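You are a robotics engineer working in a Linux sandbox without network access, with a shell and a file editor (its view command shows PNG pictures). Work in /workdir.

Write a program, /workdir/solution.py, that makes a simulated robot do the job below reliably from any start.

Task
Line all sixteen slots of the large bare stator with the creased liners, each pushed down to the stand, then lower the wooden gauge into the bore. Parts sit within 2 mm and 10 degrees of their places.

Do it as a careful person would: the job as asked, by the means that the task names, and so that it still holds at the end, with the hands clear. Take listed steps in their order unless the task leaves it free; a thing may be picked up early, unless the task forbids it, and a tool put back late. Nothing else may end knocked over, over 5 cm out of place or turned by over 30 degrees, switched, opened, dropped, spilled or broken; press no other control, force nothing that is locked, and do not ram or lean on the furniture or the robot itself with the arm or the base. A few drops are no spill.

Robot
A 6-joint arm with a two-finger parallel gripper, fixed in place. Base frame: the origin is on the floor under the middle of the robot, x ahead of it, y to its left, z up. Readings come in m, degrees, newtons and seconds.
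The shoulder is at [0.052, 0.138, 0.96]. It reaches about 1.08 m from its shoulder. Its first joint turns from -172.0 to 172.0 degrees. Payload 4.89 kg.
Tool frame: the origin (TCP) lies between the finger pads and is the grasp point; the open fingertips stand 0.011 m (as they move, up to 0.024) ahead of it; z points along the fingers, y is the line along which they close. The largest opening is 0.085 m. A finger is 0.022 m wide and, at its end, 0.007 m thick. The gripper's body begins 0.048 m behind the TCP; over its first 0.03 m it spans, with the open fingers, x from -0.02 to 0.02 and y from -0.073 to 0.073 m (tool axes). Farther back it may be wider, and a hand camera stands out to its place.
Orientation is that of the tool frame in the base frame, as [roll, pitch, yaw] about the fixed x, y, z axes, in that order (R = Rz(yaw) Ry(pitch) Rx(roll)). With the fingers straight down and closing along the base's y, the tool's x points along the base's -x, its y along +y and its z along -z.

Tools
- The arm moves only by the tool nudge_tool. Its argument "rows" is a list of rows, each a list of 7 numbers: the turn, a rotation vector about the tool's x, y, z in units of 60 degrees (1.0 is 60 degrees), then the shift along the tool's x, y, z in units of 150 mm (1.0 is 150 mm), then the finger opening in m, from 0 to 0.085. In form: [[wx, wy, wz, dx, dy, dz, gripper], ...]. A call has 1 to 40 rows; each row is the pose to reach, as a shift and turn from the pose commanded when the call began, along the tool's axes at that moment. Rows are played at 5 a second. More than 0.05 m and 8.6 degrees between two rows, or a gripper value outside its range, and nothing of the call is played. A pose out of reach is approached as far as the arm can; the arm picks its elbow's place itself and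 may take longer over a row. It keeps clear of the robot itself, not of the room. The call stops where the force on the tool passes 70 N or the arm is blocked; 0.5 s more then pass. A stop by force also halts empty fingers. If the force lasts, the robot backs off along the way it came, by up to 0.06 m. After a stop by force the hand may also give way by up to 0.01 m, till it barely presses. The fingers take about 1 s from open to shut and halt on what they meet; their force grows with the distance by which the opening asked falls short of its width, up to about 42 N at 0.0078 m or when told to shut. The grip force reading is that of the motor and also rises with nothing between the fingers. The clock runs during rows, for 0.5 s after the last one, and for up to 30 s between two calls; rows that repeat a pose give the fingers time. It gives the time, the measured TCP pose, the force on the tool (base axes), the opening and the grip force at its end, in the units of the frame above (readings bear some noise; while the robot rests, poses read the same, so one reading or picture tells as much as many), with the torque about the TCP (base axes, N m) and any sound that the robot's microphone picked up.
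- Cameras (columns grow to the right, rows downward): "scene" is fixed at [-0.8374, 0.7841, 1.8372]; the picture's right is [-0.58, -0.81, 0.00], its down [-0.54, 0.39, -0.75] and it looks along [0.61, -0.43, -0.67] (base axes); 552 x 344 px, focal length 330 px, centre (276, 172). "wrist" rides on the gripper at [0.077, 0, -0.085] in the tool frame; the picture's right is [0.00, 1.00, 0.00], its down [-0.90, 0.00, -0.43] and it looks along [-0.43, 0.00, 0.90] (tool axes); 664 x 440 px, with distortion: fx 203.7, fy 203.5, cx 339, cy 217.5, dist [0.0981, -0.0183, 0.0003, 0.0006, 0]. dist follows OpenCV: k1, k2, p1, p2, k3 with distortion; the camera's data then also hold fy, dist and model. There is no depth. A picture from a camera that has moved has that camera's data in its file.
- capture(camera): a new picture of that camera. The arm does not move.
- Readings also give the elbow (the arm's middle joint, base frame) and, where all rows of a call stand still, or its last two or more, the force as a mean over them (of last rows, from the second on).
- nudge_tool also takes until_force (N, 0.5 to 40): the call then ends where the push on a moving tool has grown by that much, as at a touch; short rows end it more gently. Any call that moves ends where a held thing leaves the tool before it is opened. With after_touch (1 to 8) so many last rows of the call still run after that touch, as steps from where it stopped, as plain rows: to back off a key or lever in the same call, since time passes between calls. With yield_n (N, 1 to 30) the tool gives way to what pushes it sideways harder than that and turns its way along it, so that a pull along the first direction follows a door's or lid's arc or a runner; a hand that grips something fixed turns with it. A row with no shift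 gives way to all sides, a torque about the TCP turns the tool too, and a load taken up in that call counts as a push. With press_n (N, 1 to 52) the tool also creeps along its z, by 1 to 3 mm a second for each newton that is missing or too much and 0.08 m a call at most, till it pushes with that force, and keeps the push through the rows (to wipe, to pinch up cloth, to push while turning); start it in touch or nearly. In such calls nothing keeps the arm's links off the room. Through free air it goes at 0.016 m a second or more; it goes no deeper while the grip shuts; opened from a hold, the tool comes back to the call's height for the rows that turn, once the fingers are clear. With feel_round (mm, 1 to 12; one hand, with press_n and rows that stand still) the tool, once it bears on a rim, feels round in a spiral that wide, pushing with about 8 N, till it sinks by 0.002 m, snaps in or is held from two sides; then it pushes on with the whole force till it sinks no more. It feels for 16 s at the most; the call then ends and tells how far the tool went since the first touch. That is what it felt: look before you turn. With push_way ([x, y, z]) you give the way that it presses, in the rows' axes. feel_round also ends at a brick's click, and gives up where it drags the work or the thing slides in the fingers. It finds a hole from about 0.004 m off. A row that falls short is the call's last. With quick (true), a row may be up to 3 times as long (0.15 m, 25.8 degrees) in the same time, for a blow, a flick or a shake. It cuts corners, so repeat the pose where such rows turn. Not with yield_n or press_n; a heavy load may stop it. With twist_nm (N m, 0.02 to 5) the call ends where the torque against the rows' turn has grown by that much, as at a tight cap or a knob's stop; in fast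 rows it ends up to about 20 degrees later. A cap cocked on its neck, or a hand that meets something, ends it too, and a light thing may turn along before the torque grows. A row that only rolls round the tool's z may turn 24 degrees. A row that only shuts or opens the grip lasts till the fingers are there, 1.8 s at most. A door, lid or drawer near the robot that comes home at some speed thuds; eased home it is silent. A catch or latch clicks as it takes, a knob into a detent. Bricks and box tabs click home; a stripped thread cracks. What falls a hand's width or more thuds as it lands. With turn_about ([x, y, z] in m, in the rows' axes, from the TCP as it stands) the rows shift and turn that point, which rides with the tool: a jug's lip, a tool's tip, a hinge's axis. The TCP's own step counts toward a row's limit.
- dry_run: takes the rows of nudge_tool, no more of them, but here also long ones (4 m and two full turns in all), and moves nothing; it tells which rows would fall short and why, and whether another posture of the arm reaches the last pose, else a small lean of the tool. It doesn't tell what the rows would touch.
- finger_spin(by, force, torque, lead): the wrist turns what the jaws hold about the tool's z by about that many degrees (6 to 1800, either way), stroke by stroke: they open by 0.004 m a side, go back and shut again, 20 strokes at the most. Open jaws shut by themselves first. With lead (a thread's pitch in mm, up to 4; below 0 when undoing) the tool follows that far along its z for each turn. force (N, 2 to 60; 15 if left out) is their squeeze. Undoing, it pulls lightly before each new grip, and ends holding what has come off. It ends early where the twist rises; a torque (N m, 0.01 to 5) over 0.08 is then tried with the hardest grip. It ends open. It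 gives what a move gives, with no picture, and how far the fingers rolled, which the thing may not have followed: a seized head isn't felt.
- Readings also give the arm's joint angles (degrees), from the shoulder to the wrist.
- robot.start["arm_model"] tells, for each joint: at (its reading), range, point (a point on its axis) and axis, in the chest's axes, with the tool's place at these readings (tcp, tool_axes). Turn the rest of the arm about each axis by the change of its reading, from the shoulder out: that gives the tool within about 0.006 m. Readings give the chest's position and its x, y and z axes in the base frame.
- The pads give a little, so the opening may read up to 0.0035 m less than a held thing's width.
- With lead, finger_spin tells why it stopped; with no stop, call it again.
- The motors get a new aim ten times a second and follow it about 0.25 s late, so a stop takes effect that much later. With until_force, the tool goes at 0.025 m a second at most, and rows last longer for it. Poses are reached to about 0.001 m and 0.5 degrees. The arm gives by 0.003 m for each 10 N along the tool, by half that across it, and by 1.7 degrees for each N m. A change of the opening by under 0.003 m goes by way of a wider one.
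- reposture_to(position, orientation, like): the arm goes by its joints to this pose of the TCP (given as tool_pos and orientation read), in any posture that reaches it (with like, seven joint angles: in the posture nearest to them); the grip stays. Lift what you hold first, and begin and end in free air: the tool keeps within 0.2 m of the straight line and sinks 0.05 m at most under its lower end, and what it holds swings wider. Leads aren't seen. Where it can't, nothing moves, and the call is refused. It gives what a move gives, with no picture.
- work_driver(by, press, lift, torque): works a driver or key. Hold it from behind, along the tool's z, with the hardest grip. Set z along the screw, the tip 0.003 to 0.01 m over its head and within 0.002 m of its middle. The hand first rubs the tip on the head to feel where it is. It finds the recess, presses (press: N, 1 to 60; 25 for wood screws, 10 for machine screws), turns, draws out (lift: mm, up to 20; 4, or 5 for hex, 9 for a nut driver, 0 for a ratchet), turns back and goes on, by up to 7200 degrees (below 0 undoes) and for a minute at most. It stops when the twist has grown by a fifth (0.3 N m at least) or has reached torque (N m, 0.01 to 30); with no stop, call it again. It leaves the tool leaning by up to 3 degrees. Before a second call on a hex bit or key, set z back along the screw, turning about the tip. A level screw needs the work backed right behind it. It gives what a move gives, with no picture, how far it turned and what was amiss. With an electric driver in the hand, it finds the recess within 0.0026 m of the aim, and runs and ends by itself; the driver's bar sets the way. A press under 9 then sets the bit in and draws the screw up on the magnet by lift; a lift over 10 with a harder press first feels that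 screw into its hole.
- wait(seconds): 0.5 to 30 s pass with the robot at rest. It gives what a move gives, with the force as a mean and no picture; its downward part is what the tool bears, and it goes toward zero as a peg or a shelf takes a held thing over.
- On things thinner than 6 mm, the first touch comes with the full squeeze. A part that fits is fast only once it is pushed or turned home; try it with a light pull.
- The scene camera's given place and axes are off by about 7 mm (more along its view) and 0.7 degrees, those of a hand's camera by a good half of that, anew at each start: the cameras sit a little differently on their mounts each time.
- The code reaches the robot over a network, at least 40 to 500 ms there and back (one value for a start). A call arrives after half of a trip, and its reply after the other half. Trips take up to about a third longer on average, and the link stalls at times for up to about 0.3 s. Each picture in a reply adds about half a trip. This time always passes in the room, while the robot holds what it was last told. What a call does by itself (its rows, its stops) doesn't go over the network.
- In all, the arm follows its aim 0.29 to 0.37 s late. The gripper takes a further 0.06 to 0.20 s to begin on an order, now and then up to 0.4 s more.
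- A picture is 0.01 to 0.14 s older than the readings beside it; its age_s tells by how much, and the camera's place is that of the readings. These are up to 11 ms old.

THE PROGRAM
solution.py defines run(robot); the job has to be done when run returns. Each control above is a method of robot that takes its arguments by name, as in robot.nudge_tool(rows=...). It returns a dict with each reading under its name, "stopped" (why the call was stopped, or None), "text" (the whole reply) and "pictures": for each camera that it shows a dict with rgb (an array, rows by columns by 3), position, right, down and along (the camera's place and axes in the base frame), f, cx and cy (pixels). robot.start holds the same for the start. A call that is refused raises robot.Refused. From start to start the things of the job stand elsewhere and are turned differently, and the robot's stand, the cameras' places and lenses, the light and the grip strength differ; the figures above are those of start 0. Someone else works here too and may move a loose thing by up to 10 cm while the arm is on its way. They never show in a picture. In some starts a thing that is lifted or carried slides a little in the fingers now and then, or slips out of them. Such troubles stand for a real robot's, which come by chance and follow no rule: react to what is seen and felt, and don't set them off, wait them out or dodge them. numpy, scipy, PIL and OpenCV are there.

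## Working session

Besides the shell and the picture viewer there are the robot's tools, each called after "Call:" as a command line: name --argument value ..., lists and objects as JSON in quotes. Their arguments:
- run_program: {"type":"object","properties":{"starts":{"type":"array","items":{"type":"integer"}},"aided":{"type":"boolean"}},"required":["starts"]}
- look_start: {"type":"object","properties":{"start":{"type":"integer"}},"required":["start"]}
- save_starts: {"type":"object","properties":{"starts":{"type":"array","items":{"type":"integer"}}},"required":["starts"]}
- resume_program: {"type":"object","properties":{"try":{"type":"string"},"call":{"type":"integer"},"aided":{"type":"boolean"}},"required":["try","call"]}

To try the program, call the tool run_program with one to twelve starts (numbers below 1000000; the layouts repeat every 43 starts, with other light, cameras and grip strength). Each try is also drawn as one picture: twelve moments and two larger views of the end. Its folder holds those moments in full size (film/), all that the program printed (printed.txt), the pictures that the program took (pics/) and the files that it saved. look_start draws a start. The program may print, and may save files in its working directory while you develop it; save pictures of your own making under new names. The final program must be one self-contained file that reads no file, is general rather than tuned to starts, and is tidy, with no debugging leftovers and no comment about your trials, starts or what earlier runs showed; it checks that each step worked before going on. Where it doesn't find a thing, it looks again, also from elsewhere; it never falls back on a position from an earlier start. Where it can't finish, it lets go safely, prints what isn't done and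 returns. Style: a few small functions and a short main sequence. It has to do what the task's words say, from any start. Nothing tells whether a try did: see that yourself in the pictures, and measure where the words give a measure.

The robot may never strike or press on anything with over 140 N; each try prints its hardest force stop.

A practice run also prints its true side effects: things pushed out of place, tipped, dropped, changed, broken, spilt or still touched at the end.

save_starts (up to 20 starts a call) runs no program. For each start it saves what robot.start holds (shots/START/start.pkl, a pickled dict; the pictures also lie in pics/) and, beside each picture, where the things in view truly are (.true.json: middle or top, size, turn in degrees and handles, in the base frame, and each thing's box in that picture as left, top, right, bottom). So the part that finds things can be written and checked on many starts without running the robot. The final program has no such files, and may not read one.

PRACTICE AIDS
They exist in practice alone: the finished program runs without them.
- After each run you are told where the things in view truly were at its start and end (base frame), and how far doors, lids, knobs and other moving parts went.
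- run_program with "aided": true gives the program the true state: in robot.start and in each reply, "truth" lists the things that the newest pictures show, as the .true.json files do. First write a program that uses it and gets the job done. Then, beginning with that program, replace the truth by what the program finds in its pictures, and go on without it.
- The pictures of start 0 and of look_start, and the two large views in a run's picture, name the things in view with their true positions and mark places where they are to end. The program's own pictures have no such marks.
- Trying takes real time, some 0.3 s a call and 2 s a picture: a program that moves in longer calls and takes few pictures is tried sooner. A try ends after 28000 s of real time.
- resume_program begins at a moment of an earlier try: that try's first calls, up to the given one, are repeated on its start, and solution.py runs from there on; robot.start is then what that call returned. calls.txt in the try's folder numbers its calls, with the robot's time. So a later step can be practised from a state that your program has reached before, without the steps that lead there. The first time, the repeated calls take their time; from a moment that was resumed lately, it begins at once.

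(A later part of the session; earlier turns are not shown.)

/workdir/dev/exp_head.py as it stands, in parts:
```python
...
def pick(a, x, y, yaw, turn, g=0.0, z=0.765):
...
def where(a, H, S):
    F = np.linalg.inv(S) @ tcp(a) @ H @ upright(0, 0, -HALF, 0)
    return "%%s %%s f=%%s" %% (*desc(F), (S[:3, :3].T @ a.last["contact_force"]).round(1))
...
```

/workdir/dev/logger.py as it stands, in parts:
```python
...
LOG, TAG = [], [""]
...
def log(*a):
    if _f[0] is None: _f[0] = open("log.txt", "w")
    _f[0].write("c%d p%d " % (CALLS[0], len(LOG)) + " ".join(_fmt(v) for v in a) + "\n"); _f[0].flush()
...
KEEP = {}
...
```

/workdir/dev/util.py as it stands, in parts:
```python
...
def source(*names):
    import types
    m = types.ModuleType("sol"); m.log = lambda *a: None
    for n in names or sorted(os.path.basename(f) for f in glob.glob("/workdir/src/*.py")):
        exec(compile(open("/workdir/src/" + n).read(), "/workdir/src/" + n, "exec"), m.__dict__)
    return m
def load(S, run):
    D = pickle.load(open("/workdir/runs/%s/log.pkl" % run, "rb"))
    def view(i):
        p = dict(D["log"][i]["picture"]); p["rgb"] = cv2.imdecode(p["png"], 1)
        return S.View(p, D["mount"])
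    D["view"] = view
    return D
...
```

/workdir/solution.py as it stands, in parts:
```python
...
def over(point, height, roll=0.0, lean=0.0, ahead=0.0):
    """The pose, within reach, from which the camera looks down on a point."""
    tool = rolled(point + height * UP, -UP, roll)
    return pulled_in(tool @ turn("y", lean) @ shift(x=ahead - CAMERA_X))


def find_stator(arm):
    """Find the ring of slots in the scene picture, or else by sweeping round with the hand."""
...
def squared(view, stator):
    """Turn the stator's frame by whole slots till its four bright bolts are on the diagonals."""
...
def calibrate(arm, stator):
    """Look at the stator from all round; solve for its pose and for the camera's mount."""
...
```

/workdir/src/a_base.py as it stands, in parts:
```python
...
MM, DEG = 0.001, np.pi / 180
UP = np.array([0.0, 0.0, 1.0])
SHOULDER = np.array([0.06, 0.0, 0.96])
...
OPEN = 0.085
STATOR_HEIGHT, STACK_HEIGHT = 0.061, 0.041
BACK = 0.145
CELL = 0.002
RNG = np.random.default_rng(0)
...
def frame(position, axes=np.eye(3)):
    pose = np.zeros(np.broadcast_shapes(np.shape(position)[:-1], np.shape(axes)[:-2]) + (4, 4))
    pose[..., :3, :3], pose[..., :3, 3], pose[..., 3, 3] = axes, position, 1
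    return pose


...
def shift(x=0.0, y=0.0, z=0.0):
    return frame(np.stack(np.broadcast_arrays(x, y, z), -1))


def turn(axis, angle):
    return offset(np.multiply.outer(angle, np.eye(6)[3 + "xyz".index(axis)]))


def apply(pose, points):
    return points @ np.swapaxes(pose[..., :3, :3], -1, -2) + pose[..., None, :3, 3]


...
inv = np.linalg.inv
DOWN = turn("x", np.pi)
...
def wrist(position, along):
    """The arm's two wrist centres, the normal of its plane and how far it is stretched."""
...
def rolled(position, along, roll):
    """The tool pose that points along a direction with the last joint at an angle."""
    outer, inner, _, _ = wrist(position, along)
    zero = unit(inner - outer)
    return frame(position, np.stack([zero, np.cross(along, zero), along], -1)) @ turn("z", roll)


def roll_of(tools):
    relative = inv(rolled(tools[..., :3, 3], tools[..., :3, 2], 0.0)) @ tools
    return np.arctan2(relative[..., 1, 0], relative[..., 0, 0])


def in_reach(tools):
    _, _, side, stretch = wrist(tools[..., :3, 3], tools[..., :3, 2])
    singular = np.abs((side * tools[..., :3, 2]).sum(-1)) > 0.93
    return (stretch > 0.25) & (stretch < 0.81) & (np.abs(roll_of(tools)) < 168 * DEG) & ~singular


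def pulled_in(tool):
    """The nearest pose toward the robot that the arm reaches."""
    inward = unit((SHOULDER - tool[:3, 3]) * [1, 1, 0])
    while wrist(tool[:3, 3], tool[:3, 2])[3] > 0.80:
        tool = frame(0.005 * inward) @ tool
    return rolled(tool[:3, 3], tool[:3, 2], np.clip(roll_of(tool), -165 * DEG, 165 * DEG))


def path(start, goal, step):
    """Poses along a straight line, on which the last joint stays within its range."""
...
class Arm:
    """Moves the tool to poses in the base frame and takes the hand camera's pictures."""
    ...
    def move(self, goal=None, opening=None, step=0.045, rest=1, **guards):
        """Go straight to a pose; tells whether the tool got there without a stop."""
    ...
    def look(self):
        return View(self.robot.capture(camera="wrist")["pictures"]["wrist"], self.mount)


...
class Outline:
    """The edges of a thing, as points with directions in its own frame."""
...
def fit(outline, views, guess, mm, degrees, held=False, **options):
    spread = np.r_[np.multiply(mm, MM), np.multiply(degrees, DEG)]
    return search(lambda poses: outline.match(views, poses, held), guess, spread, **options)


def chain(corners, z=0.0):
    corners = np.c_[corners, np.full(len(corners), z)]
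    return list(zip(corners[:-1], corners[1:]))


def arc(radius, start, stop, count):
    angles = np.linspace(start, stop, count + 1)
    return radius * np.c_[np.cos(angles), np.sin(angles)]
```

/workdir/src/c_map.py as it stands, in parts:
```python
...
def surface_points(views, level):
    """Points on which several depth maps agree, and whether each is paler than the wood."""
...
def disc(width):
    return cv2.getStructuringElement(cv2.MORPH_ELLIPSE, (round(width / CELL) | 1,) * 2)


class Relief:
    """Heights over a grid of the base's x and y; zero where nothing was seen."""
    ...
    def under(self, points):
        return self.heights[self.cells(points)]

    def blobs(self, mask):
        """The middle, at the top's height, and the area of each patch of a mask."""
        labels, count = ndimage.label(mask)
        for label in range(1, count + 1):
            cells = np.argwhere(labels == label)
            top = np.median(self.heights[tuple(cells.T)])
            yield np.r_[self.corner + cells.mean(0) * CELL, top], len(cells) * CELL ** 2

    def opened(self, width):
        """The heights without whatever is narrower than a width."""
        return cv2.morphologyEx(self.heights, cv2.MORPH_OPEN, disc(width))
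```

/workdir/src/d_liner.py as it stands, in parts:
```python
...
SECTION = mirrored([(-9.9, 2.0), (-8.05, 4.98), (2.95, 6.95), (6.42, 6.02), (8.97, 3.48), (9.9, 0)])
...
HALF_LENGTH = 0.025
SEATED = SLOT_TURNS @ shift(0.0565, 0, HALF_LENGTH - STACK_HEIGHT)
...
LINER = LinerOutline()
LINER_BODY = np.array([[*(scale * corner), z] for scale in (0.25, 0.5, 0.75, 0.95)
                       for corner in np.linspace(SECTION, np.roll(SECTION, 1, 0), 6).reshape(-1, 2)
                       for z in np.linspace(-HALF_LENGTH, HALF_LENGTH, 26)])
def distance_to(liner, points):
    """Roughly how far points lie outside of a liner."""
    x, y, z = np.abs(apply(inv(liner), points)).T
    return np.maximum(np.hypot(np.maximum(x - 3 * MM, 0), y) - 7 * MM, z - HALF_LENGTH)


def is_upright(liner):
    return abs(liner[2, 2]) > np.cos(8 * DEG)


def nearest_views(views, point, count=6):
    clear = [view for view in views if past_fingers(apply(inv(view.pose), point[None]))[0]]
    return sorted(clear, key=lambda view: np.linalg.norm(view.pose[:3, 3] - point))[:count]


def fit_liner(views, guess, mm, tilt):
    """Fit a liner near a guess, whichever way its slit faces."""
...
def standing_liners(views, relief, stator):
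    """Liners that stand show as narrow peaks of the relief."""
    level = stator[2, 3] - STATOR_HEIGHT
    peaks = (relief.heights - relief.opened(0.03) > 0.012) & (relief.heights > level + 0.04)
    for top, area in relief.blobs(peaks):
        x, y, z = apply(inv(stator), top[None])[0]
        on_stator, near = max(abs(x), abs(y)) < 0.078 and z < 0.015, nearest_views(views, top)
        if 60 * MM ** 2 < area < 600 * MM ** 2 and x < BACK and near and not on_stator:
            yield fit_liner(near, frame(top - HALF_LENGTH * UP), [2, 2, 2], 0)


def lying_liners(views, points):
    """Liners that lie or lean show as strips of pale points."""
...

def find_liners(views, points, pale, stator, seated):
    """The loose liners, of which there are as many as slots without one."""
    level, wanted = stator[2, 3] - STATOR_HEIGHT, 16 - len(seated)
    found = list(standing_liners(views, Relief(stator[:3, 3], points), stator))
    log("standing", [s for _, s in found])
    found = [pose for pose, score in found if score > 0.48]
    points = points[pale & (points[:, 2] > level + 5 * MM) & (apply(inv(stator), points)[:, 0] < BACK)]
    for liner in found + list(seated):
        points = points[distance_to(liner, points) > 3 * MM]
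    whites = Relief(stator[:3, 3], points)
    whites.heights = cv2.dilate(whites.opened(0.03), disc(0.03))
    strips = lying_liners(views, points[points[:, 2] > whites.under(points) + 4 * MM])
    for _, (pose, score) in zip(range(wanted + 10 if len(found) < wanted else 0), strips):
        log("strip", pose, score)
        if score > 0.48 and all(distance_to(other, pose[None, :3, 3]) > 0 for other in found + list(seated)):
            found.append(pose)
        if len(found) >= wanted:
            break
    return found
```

```bash
cd /workdir; python3 - <<'E'
s=open('src/d_liner.py').read()
s=s.replace('''        x, y, z = apply(inv(stator), top[None])[0]
        on_stator, near = max(abs(x), abs(y)) < 0.078 and z < 0.015, nearest_views(views, top)
        if 60 * MM ** 2 < area < 600 * MM ** 2 and x < BACK and near and not on_stator:
''','''        x, y, z = apply(inv(stator), top[None])[0]
        in_slot, near = max(abs(x), abs(y)) < 0.078 and z < 0.015, nearest_views(views, top)
        if 50 * MM ** 2 < area < 600 * MM ** 2 and near and not in_slot:
''')
a=s.index('def find_liners')
s=s[:a]+'''def find_liners(views, points, pale, stator, seated):
    """The loose liners, of which there are as many as slots without one."""
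    level, wanted = stator[2, 3] - STATOR_HEIGHT, 16 - len(seated)
    x, y, _ = apply(inv(stator), points).T
    within = (x < 0.145) & (np.abs(y) < 0.5) & (wanted > 0)
    found = list(standing_liners(views, Relief(stator[:3, 3], points[within]), stator))
    log("standing", [s for _, s in found])
    found = [pose for pose, score in found if score > 0.48]
    points = points[within & pale & (points[:, 2] > level + 5 * MM)]
    for liner in found + list(seated):
        points = points[distance_to(liner, points) > 3 * MM]
    whites = Relief(stator[:3, 3], points)
    whites.heights = cv2.dilate(whites.opened(0.03), disc(0.03))
    strips = lying_liners(views, points[points[:, 2] > whites.under(points) + 4 * MM])
    for _, (pose, score) in zip(range(wanted + 10 if len(found) < wanted else 0), strips):
        log("strip", pose, score)
        if score > 0.58 and all(distance_to(other, pose[None, :3, 3]) > 0 for other in found + list(seated)):
            found.append(pose)
        if len(found) >= wanted:
            break
    return found


'''
open('src/d_liner.py','w').write(s)
s=open('src/a_base.py').read().replace("BACK = 0.145\n","")
open('src/a_base.py','w').write(s)
E
cat > src/e_bench.py <<'E'
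# ---------------------------------------------------------------- room for the hand

def block(x, y, z, step):
    """A grid of points, in mm, that fills a box and its mirror image across the grip."""
    axes = [np.linspace(a, b, int(np.ceil((b - a) / step)) + 1) for a, b in (x, y, z)]
    points = np.stack(np.meshgrid(*axes), -1).reshape(-1, 3) * MM
    return np.r_[points, points * [1, -1, 1]]


TIP = 0.024
SLACK = 4 * MM
FINGERS = np.r_[block((-11, 11), (0.1, 11.5), (6, 24), 4), block((-11, 11), (0.1, 17.5), (-13, 6), 6),
                block((-20, 20), (0.1, 36), (-32, -13.5), 10)]
HOUSING = np.r_[block((-20, 20), (0, 73), (-78, -40), 15), block((-38, 38), (0, 38), (-200, -75), 20),
                block((45, 100), (0, 24), (-115, -72), 12)]
JOINT = np.array([[*xy, z] for radius, z in ((0.06, -0.02), (0.04, -0.06)) for xy in arc(radius, 0, 2 * np.pi, 16)])


def hand_points(tools, widths=0.0):
    """Points of the wrist and of the hand, its fingers a little wider than what they grip."""
    fingers = FINGERS + np.multiply.outer(np.broadcast_to(widths, len(tools)) / 2, np.sign(FINGERS) * [0, 1, 0])
    outer, inner, side, _ = wrist(tools[:, :3, 3], tools[:, :3, 2])
    joints = [centre[:, None] + JOINT for centre in (outer, inner, inner - 0.134 * side)]
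    return np.concatenate([apply(tools, fingers), apply(tools, HOUSING), *joints], 1)


class Bench:
    """What a survey shows: loose liners, lined slots and the height of everything else."""

    def __init__(self, views, stator, lined):
        self.views, self.stator, self.level = views, stator, stator[2, 3] - STATOR_HEIGHT
        self.slots, self.lined = stator @ SEATED, lined
        points, pale = surface_points(views, self.level)
        self.liners = find_liners(views, points, pale, stator, self.slots[self.lined])
        for liner in self.liners:
            points = points[distance_to(liner, points) > 4 * MM]
        self.relief = Relief(stator[:3, 3], points)
        heights = self.relief.heights
        heights[(heights > 0) & (heights < self.level + 7 * MM)] = self.level
        gap, nearest = ndimage.distance_transform_edt(heights == 0, return_indices=True)
        self.relief.heights = np.where(gap * CELL < 0.015, heights[tuple(nearest)], 0)

    def heights(self, without=None):
        heights = self.relief.heights.copy()
        for liner in [*self.liners, *self.slots[self.lined]]:
            if liner is not without:
                body = np.float32(apply(liner, LINER_BODY))
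                np.maximum.at(heights, self.relief.cells(body), body[:, 2])
        return heights

    def room(self, tools, widths, without=None):
        """For each tool pose, 0 where it does not fit, up to 4 where it is 6 mm from everything."""
        room, usable = np.zeros(len(tools)), in_reach(tools) & in_reach(shift(z=0.06) @ tools)
        if usable.any():
            points = hand_points(tools[usable], np.broadcast_to(widths, len(tools))[usable])
            heights, cells = self.heights(without), self.relief.cells(points)
            for margin in (0, 0.004, 0.008, 0.012):
                room[usable] += (points[..., 2] > cv2.dilate(heights, disc(margin))[cells] + MM).all(1)
        return room

    def free_spots(self):
        """Places on the bare bench, well inside its edges, the nearest to the stator's front first."""
        heights = self.heights()
        free = (cv2.dilate(heights, disc(0.06)) < self.level + MM) & (cv2.erode(heights, disc(0.09)) > 0)
        grid = np.mgrid[-0.24:0.001:0.02, -0.3:0.301:0.02, -STATOR_HEIGHT:0].reshape(3, -1).T
        spots = apply(self.stator, grid[np.argsort(np.hypot(grid[:, 0] + 0.16, grid[:, 1]))])
        return spots[free[self.relief.cells(spots)]][:30]


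def survey(arm, stator, lined):
    """Take three zigzag rows of pictures over the bench; each survey is placed a little differently."""
    views, jitter = [], RNG.uniform(-0.015, 0.015, 3)
    TAG[0] = "survey"
    for x, roll, way in ((-0.22, 0, 1), (-0.08, 0, -1), (0.06, 165 * DEG, 1)):
        for k, y in enumerate(np.linspace(-0.31, 0.31, 15)[::way]):
            place = apply(stator, np.array([[x + 0.028 * (k % 2 - 0.5), y, 0]]) + jitter * [1, 1, 0])[0]
            pose = over(place, 0.105, roll)
            if not views:
                arm.move(pulled_in(shift(z=max(0, pose[2, 3] - arm.aim[2, 3])) @ arm.aim))
            arm.move(pose, OPEN)
            views.append(arm.look())
    TAG[0] = ""
    return Bench(views, stator, lined)


def travel(arm, bench, goal, opening=None, load=None):
    """Rise, cross over as low as is safe and come down to a pose. A load is given as points."""
    ceiling = np.maximum(cv2.dilate(bench.heights(), disc(0.04)), bench.level + 0.066) + 0.012
    for height in np.arange(0.84, 1.1, 0.01):
        ends = [shift(z=max(0, height - pose[2, 3])) @ pose for pose in (arm.aim, goal)]
        ends = [pose if in_reach(pose) else pulled_in(pose) for pose in ends]
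        tools = np.r_[ends[:1], path(*ends, 0.02)]
        points = hand_points(tools, max(arm.opening, opening or 0))
        if load is not None:
            points = np.concatenate([points, apply(tools, load)], 1)
        if (points[..., 2] > ceiling[bench.relief.cells(points)]).all():
            break
    for pose, grip in ((ends[0], None), (ends[1], opening), (goal, opening)):
        if not np.allclose(pose, arm.aim, atol=2 * MM) and not arm.move(pose, grip):
            return False
    return True


E
cat > src/f_plan.py <<'E'
# ---------------------------------------------------------------- choosing grips

class Grips:
    """Ways to hold a liner: its pose in the tool's frame, its width there and a cost."""

    def __init__(self, pitches, holds, depths):
        spin, pitch, hold, depth, aside = np.reshape(np.meshgrid(
            np.arange(0, 360, 15) * DEG, np.multiply(pitches, DEG), holds, depths, [0, -0.005, 0.005]), (5, -1))
        across = SECTION @ np.array([np.sin(spin), -np.cos(spin)])
        middle = (across.max(0) + across.min(0)) / 2
        tools = (shift(z=HALF_LENGTH - hold) @ turn("z", spin) @ DOWN @ shift(aside, middle)
                 @ turn("y", pitch) @ shift(z=depth - TIP))
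        self.poses, self.widths = inv(tools), np.ptp(across, axis=0)
        self.costs = (np.abs(pitch - pitches[0] * DEG) * 5 + np.abs(hold - holds[0]) * 100
                      + np.abs(depth - depths[0]) * 300 + np.abs(aside) * 300)


FROM_ABOVE = Grips([0, -12, 12, -24, 24], [0.015, 0.011], [0])
FROM_ASIDE = Grips([68, 76, 60, 50, 38], [0.012, 0.006], [0.003, 0.0, 0.006])


def ranked_picks(bench, liner, grips):
    """The grips that fit on a liner where it is, the best first, as (cost, grip, width, flip)."""
    picks = []
    for flip in (np.eye(4), DOWN):
        tools = liner @ flip @ inv(grips.poses)
        lean = np.arccos(np.clip(-tools[:, 2, 2], -1, 1))
        sensible = np.flatnonzero((lean < 50 * DEG) & ((liner @ flip)[2, 2] > -0.3))
        room = bench.room(tools[sensible], grips.widths[sensible], without=liner)
        costs = (grips.costs[sensible] + np.array([np.inf, 5, 2.5, 1, 0])[room.astype(int)] + lean[sensible]
                 + 6 * np.abs(tools[sensible, 2, 1]) + 0.15 * np.abs(roll_of(tools[sensible])))
        picks += [(cost + RNG.uniform(0, 0.2), grips.poses[k], grips.widths[k], flip)
                  for cost, k in zip(costs, sensible) if cost < np.inf]
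    return sorted(picks, key=lambda pick: pick[0])


def choose_slot(bench, grip, roll):
    """The empty slot for a held liner: one of the farthest, without much turning."""
    tools = bench.slots @ inv(grip)
    usable = ~bench.lined & in_reach(shift(z=0.02) @ tools) & in_reach(shift(z=0.07) @ tools)
    costs = 0.3 * np.abs(roll_of(tools) - roll) - 30 * np.linalg.norm(bench.slots[:, :3, 3] - SHOULDER, axis=1)
    return int(np.where(usable, costs, np.inf).argmin()) if usable.any() else None


def choose_spot(bench, grip, width):
    """A pose in which a held liner can be stood on the bench."""
    spots = bench.free_spots()
    poses = (frame(spots + HALF_LENGTH * UP)[:, None] @ turn("z", np.arange(0, 360, 15) * DEG)).reshape(-1, 4, 4)
    room = bench.room(poses @ inv(grip), width + 0.01)
    return poses[room.argmax()] if len(room) and room.max() > 1 else None


def plan(bench, liner):
    """How to grip a liner so that it can go into a slot, or else be stood up for a second grip."""
    if is_upright(liner):
        picks = ranked_picks(bench, liner, FROM_ABOVE)
        direct = [pick for pick in picks if choose_slot(bench, pick[1], 0) is not None]
        if direct:
            return min(direct[:40], key=lambda pick: pick[0] - 20 * np.linalg.norm(
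                bench.slots[choose_slot(bench, pick[1], 0), :3, 3] - SHOULDER)), True
    else:
        picks = ranked_picks(bench, liner, FROM_ASIDE)
    return next(((pick, False) for pick in picks[:30] if choose_spot(bench, *pick[1:3]) is not None), None)


E
cat > src/g_act.py <<'E'
# ---------------------------------------------------------------- handling liners

class Lost(Exception):
    """A thing is not where it was thought to be; the bench has to be looked over again."""


def raised(pose, height):
    return shift(z=height) @ pose


def look_closer(arm, bench, liner, tool):
    """The liner's pose from two close pictures; None if it is no longer there."""
    views = []
    for pose in (over(liner[:3, 3], 0.085, roll_of(tool)), raised(tool, 0.06)):
        travel(arm, bench, pose, OPEN)
        views.append(arm.look())
    tilt = 0 if abs(liner[2, 2]) > 0.9999 else 3
    pose, score = fit(LINER, views, liner, [1, 1, 1.5], [tilt, tilt, 5])
    log("closer", score, inv(liner) @ pose)
    return pose if score > 0.45 else None


def in_hand(arm, grip):
    """The held liner's pose in the tool's frame, starting from a guess."""
    if arm.reply["gripper_width"] < 6 * MM:
        raise Lost
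    view, tool = arm.look(), arm.pose
    near = fit(LINER, [view], tool @ grip, [0.6, 0.6, 0.5], [1, 1, 1.5], held=True, prior=0.01)
    wide = fit(LINER, [view], tool @ grip, [2, 2, 4], [6, 6, 5], held=True, prior=0.005, count=500)
    pose = wide[0] if wide[1] > near[1] + 0.1 else near[0]
    log("in hand", near[1], wide[1], (inv(tool @ grip) @ pose @ [0, 0, -HALF_LENGTH, 1] - [0, 0, -HALF_LENGTH, 1])[:3] * 1000,
        Rotation.from_matrix((inv(tool @ grip) @ pose)[:3, :3]).as_rotvec(degrees=True), "w", arm.reply["gripper_width"] * 1000)
    return inv(tool) @ pose


def pick_up(arm, bench, liner, grip, width):
    """Grip a liner; gives its pose in the tool's frame."""
    tool = liner @ inv(grip)
    arm.move(raised(tool, 0.03), width + 2 * SLACK, rest=2)
    arm.move(tool, step=4 * MM, rest=2, until_force=4)
    log("pick", (inv(tool) @ arm.pose)[:3, 3] * 1000)
    if np.linalg.norm(arm.pose[:3, 3] - tool[:3, 3]) > 4 * MM:
        raise Lost
    grip = inv(arm.pose) @ liner
    arm.move(opening=0.0, rest=2)
    across = apply(grip, LINER_BODY)[:, 1]
    grip = shift(y=-(across.max() + across.min()) / 2) @ grip
    if not 6 * MM < arm.reply["gripper_width"] < 22 * MM or not arm.move(raised(arm.aim, 0.03), step=0.015):
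        raise Lost
    return grip


def carry(arm, bench, grip, liner):
    """Bring the held liner to a pose; gives its pose in the tool's frame on arrival."""
    if not travel(arm, bench, liner @ inv(grip), load=apply(grip, LINER_BODY[::25])):
        raise Lost
    return in_hand(arm, grip)


MISSES = [(0, 0), (0, 0), (1, 0), (-1, 0), (0, 1), (0, -1), (1, 1), (-1, -1), (1, -1), (-1, 1)]


def insert(arm, bench, grip, slot):
    """Lower the held liner into a slot and let it go; tells whether it went in."""
    mouth = raised(slot, STACK_HEIGHT)
    grip = carry(arm, bench, grip, raised(mouth, 0.025))
    for k, miss in enumerate(MISSES):
        tool = mouth @ shift(*np.multiply(miss, 1.2 * MM)) @ inv(grip)
        lowest = apply(tool, FINGERS)[:, 2].min() - bench.stator[2, 3]
        depth = min(0.02, lowest - 0.013)
        arm.move(raised(tool, 0.004), step=5 * MM, until_force=4)
        log("  above", (inv(mouth) @ arm.pose @ grip @ [0, 0, -HALF_LENGTH, 1] + [0, 0, HALF_LENGTH, 0])[:3] * 1000)
        arm.move(raised(tool, -depth), step=2 * MM, until_force=5)
        log("  insert", k, (inv(mouth) @ arm.pose @ grip @ [0, 0, -HALF_LENGTH, 1] + [0, 0, HALF_LENGTH, 0])[:3] * 1000, arm.reply["contact_force"])
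        if tool[2, 3] - arm.pose[2, 3] > min(0.009, depth - 2 * MM):
            arm.move(opening=0.028, rest=2)
            return True
        arm.move(raised(tool, 0.018), step=0.01)
        grip = in_hand(arm, grip)
    return False


def push_home(arm, slot):
    """Press on a liner with shut fingers; tells whether its top was felt at the seated height."""
    arm.move(raised(arm.aim, 0.028))
    tips = apply(arm.aim, np.array([[-0.008, 0, TIP], [0, 0, TIP], [0.008, 0, TIP]]))
    tip = tips[tips[:, 2].argmin()] if np.ptp(tips[:, 2]) > MM else tips[1]
    tool = frame(slot[:3, 3] + HALF_LENGTH * UP - tip) @ arm.aim
    arm.move(raised(tool, 0.024), 0.0, rest=3)
    touched = not arm.move(raised(tool, -0.006), step=2.5 * MM, until_force=5)
    error = arm.pose[2, 3] - tool[2, 3]
    log("  push", touched, error * 1000)
    arm.move(raised(tool, 0.025))
    return touched and abs(error) < 3 * MM


def stand_up(arm, bench, grip, width):
    """Stand the held liner on a free spot; gives its pose there."""
    spot = choose_spot(bench, grip, width)
    if spot is None:
        raise Lost
    grip = carry(arm, bench, grip, raised(spot, 0.03))
    tool = spot @ inv(grip)
    arm.move(raised(tool, 0.008), step=5 * MM, until_force=3)
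    arm.move(raised(tool, -0.005), step=1.5 * MM, until_force=2)
    log("  stand", (inv(spot) @ arm.pose @ grip)[:3, 3] * 1000, tool)
    arm.move(opening=width + 0.014, rest=3)
    arm.move(raised(arm.aim, 0.04), step=0.01)
    views = []
    for ahead in (0, 0.06):
        travel(arm, bench, over(spot[:3, 3], 0.085, ahead=ahead), OPEN)
        views.append(arm.look())
    liner, score = fit_liner(views, spot, [3, 3, 0], 0)
    log("  stood", score, inv(spot) @ liner)
    if score < 0.5:
        raise Lost
    return liner


def next_job(bench):
    """Standing liners come first, the farthest of them while all slots are open to it."""
    order = sorted(bench.liners, key=lambda liner: (not is_upright(liner), -np.linalg.norm(liner[:3, 3] - SHOULDER)))
    jobs = []
    for liner in order:
        job = plan(bench, liner)
        if job:
            jobs.append((liner, *job))
            if job[0][0] < 4.5:
                break
    return min(jobs, key=lambda job: job[1][0], default=None)


def line_slots(arm, bench):
    """Put the liners that a survey found into slots, till something is not as expected."""
    for _ in range(40):
        job = None if bench.lined.all() else next_job(bench)
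        if job is None:
            return
        liner, (cost, grip, width, flip), direct = job
        log("job", liner, "cost", cost, "direct", direct, "tool", liner @ flip @ inv(grip))
        seen = look_closer(arm, bench, liner @ flip, liner @ flip @ inv(grip))
        if seen is None:
            raise Lost
        grip = pick_up(arm, bench, seen, grip, width)
        bench.liners = [other for other in bench.liners if other is not liner]
        slot = choose_slot(bench, grip, roll_of(arm.aim)) if direct else None
        if slot is not None and insert(arm, bench, grip, bench.slots[slot]):
            if not push_home(arm, bench.slots[slot]):
                raise Lost
            bench.lined[slot] = True
            log("LINED", slot, bench.lined.sum())
        else:
            bench.liners.append(stand_up(arm, bench, grip, width))


# ---------------------------------------------------------------- gauge

GAUGE = Outline(chain(arc(0.0435, 0, 2 * np.pi, 48), 0.0425) + chain(arc(0.0135, 0, 2 * np.pi, 24), 0.0723), 0.01)


def find_gauge(bench):
    """The gauge shows as a round plateau; its frame lies in the middle of its foot."""
    plateau = np.abs(bench.relief.opened(0.06) - bench.level - 0.045) < 0.006
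    fits = [fit(GAUGE, nearest_views(bench.views, top), frame(np.r_[top[:2], bench.level]), [3, 3, 0], [0, 0, 0])
            for top, _ in bench.relief.blobs(plateau) if nearest_views(bench.views, top)]
    gauge, score = max(fits, key=lambda found: found[1], default=(None, 0))
    log("gauge", gauge, score)
    if score < 0.4:
        raise Lost
    return gauge


def set_gauge(arm, bench):
    """Lift the gauge by its handle and lower it into the bore; tells whether it reached the stand."""
    gauge, floor = find_gauge(bench), raised(bench.stator, -STACK_HEIGHT)
    views = []
    for roll in (-90 * DEG, 90 * DEG, 0):
        travel(arm, bench, over(gauge[:3, 3], 0.135, roll, ahead=0.02), OPEN)
        views.append(arm.look())
    gauge, score = fit(GAUGE, views, gauge, [1.5, 1.5, 0], [0, 0, 0])
    log("gauge closer", gauge, score)
    if score < 0.4:
        raise Lost
    ways = [rolled(gauge[:3, 3] + 0.079 * UP, -UP, 0.0) @ shift(z=TIP) @ turn("y", lean * DEG) @ shift(z=-TIP)
            for lean in (0, -8, -16, -24)]
    tool = next((way for way in ways if in_reach(raised(way, 0.09))), ways[-1])
    travel(arm, bench, raised(tool, 0.035), 0.045)
    arm.move(tool, step=4 * MM, rest=2, until_force=4)
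    grip = inv(arm.pose) @ gauge
    grip[1, 3] = 0
    arm.move(opening=0.0, rest=3)
    log("gauge grip", arm.reply["gripper_width"], grip)
    if not 0.02 < arm.reply["gripper_width"] < 0.031:
        raise Lost
    floor[:3, :3] = (rolled(floor[:3, 3], -UP, 0.0) @ inv(rolled(gauge[:3, 3], -UP, 0.0)) @ gauge)[:3, :3]
    foot = np.c_[arc(0.044, 0, 2 * np.pi, 24), np.zeros(25)]
    if not travel(arm, bench, raised(floor, 0.06) @ inv(grip), load=apply(grip, foot)):
        raise Lost
    view = arm.look()
    seen, score = fit(GAUGE, [view], arm.pose @ grip, [1, 1, 1], [1, 1, 0], held=True)
    log("gauge in hand", score, inv(arm.pose @ grip) @ seen)
    for miss in MISSES:
        tool = floor @ shift(*np.multiply(miss, 1.2 * MM)) @ inv(grip)
        arm.move(raised(tool, 0.046), step=4 * MM, until_force=6)
        arm.move(raised(tool, -0.005), step=2 * MM, until_force=10)
        log("  gauge insert", (inv(floor) @ arm.pose @ grip)[:3, 3] * 1000, arm.reply["contact_force"])
        if arm.pose[2, 3] - tool[2, 3] < 2.5 * MM:
            arm.move(opening=0.045, rest=3)
            arm.move(raised(arm.aim, 0.05))
            return True
        arm.move(raised(tool, 0.047), step=5 * MM)
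    return False


def run(robot):
    arm = Arm(robot)
    TAG[0] = "cal"
    stator = calibrate(arm, find_stator(arm))
    KEEP.update(stator=stator, mount=arm.mount); log("stator", stator)
    lined = np.zeros(16, bool)
    for _ in range(5):
        bench = survey(arm, stator, lined)
        log("SURVEY", len(bench.liners), lined.sum())
        try:
            if lined.all():
                if set_gauge(arm, bench):
                    break
            else:
                line_slots(arm, bench)
        except Lost:
            log("LOST")
            arm.move(opening=max(arm.opening, 0.03), rest=2)
    arm.move(pulled_in(raised(arm.aim, 0.08)))
    print("lined", lined.sum())
E
cat > dev/build.sh <<'E'
cd /workdir; cat src/*.py dev/logger.py > solution.py; python3 -c "import solution"
E
sh dev/build.sh; cat > /tmp/t.py <<'E'
import sys; sys.path.insert(0,'/workdir/dev')
from util import *
S=source(); S.TAG=['']
for r in sys.argv[1:]:
    D=load(S,r); V=[D['view'](i) for i,l in enumerate(D['log']) if l['tag']=='survey']; st=S.squared([D['view'](i) for i in range(1,11)],D['stator'])
    t=time.time(); B=S.Bench(V,st,np.zeros(16,bool)); print(r,len(B.liners),time.time()-t, len(B.free_spots()))
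    while B.liners:
        t=time.time(); job=S.next_job(B)
        if job is None: print('stuck',len(B.liners)); break
        liner,(cost,grip,width,flip),direct=job; tool=liner@flip@np.linalg.inv(grip)
        slot=S.choose_slot(B,grip,S.roll_of(tool)) if direct else None
        print('  r %.2f cost %.1f lean %.0f roll %.0f'%(np.linalg.norm((liner[:3,3]-S.SHOULDER)[:2]),cost,np.degrees(np.arccos(min(1,-tool[2,2]))),np.degrees(S.roll_of(tool))),direct,slot,'%.1fs'%(time.time()-t))
        B.liners=[o for o in B.liners if o is not liner]
        if direct: B.lined[slot]=True
        else:
            spot=S.choose_spot(B,grip,width); B.liners.append(spot); T=spot@np.linalg.inv(grip); print('     spot',S.apply(np.linalg.inv(st),spot[None,:3,3])[0],'z',st[:3,:3].T@T[:3,2],np.degrees(S.roll_of(T)).round())
    print(S.find_gauge(B)[:3,3])
E
python3 /tmp/t.py 013_start26 013_start21
```

```text
013_start26 16 24.946945428848267 30
  r 0.77 cost 0.1 lean 0 roll -11 True 0 0.6s
  r 0.68 cost 0.2 lean 0 roll -81 True 1 0.4s
  r 0.64 cost 0.0 lean 0 roll -8 True 2 0.5s
  r 0.59 cost 0.1 lean 0 roll 15 True 15 0.5s
  r 0.57 cost 0.1 lean 0 roll -9 True 3 0.5s
  r 0.56 cost 0.1 lean 0 roll 9 True 14 0.8s
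  r 0.56 cost 0.0 lean 0 roll 10 True 4 0.5s
  r 0.51 cost 0.1 lean 0 roll -52 True 13 0.5s
  r 0.51 cost 0.1 lean 0 roll 34 True 5 0.5s
  r 0.48 cost 0.0 lean 0 roll -13 True 12 0.5s
  r 0.48 cost 0.1 lean 0 roll -9 True 6 0.5s
  r 0.39 cost 0.0 lean 0 roll 7 True 11 0.4s
  r 0.53 cost 3.7 lean 12 roll -22 False None 0.4s
     spot [-0.2  -0.04 -0.04] z [-0.49 -0.84 -0.24] -9.0
  r 0.47 cost 0.1 lean 0 roll 23 True 10 0.5s
  r 0.52 cost 2.2 lean 21 roll -32 False None 0.6s
     spot [-0.2  -0.04 -0.04] z [ 0.8  -0.46 -0.37] -139.0
  r 0.47 cost 0.1 lean 0 roll -7 True 7 0.7s
  r 0.57 cost 3.1 lean 21 roll -98 False None 0.4s
     spot [-0.2  -0.04 -0.04] z [ 0.46 -0.8  -0.37] -67.0
  r 0.47 cost 0.1 lean 0 roll 23 True 9 0.6s
  r 0.44 cost 3.8 lean 14 roll 48 False None 0.3s
     spot [-0.2  -0.04 -0.04] z [-0.49 -0.84 -0.24] -9.0
  r 0.47 cost 0.0 lean 0 roll -7 True 8 0.7s
[0.52 0.53 0.74]
013_start21 15 26.84185028076172 30
  r 0.90 cost 0.1 lean 0 roll -4 True 0 0.4s
  r 0.80 cost 0.1 lean 0 roll -7 True 1 0.7s
  r 0.78 cost 0.1 lean 0 roll -21 True 2 0.7s
  r 0.78 cost 0.2 lean 0 roll 71 True 15 0.5s
  r 0.70 cost 0.0 lean 0 roll -7 True 3 0.7s
  r 0.69 cost 0.1 lean 0 roll 12 True 14 0.7s
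  r 0.64 cost 0.1 lean 0 roll 5 True 4 0.7s
  r 0.63 cost 0.1 lean 0 roll -23 True 5 0.7s
  r 0.63 cost 0.0 lean 0 roll 6 True 13 0.7s
  r 0.59 cost 0.1 lean 0 roll -3 True 12 0.7s
  r 0.57 cost 0.1 lean 0 roll 7 True 6 0.7s
  r 0.56 cost 0.1 lean 0 roll -6 True 7 0.6s
  r 0.89 cost 2.3 lean 4 roll -75 False None 0.5s
     spot [-0.16 -0.   -0.04] z [-0.   -0.93 -0.37] -31.0
  r 0.68 cost 0.1 lean 0 roll 14 True 11 0.7s
  r 0.79 cost 3.8 lean 15 roll 25 False None 0.4s
     spot [-0.16 -0.   -0.04] z [ 0.69  0.69 -0.24] 164.0
  r 0.68 cost 0.1 lean 0 roll -31 True 10 0.7s
  r 0.92 cost 5.6 lean 20 roll 123 False None 0.2s
     spot [-0.16 -0.   -0.04] z [-0.   -0.97 -0.24] -21.0
  r 0.68 cost 0.1 lean 0 roll -1 True 8 0.7sTraceback (most recent call last):
  File "/tmp/t.py", line 17, in <module>
    print(S.find_gauge(B)[:3,3])
          ~~~~~~~~~~~~^^^
  File "/workdir/src/g_act.py", line 169, in find_gauge
    raise Lost
sol.Lost
```

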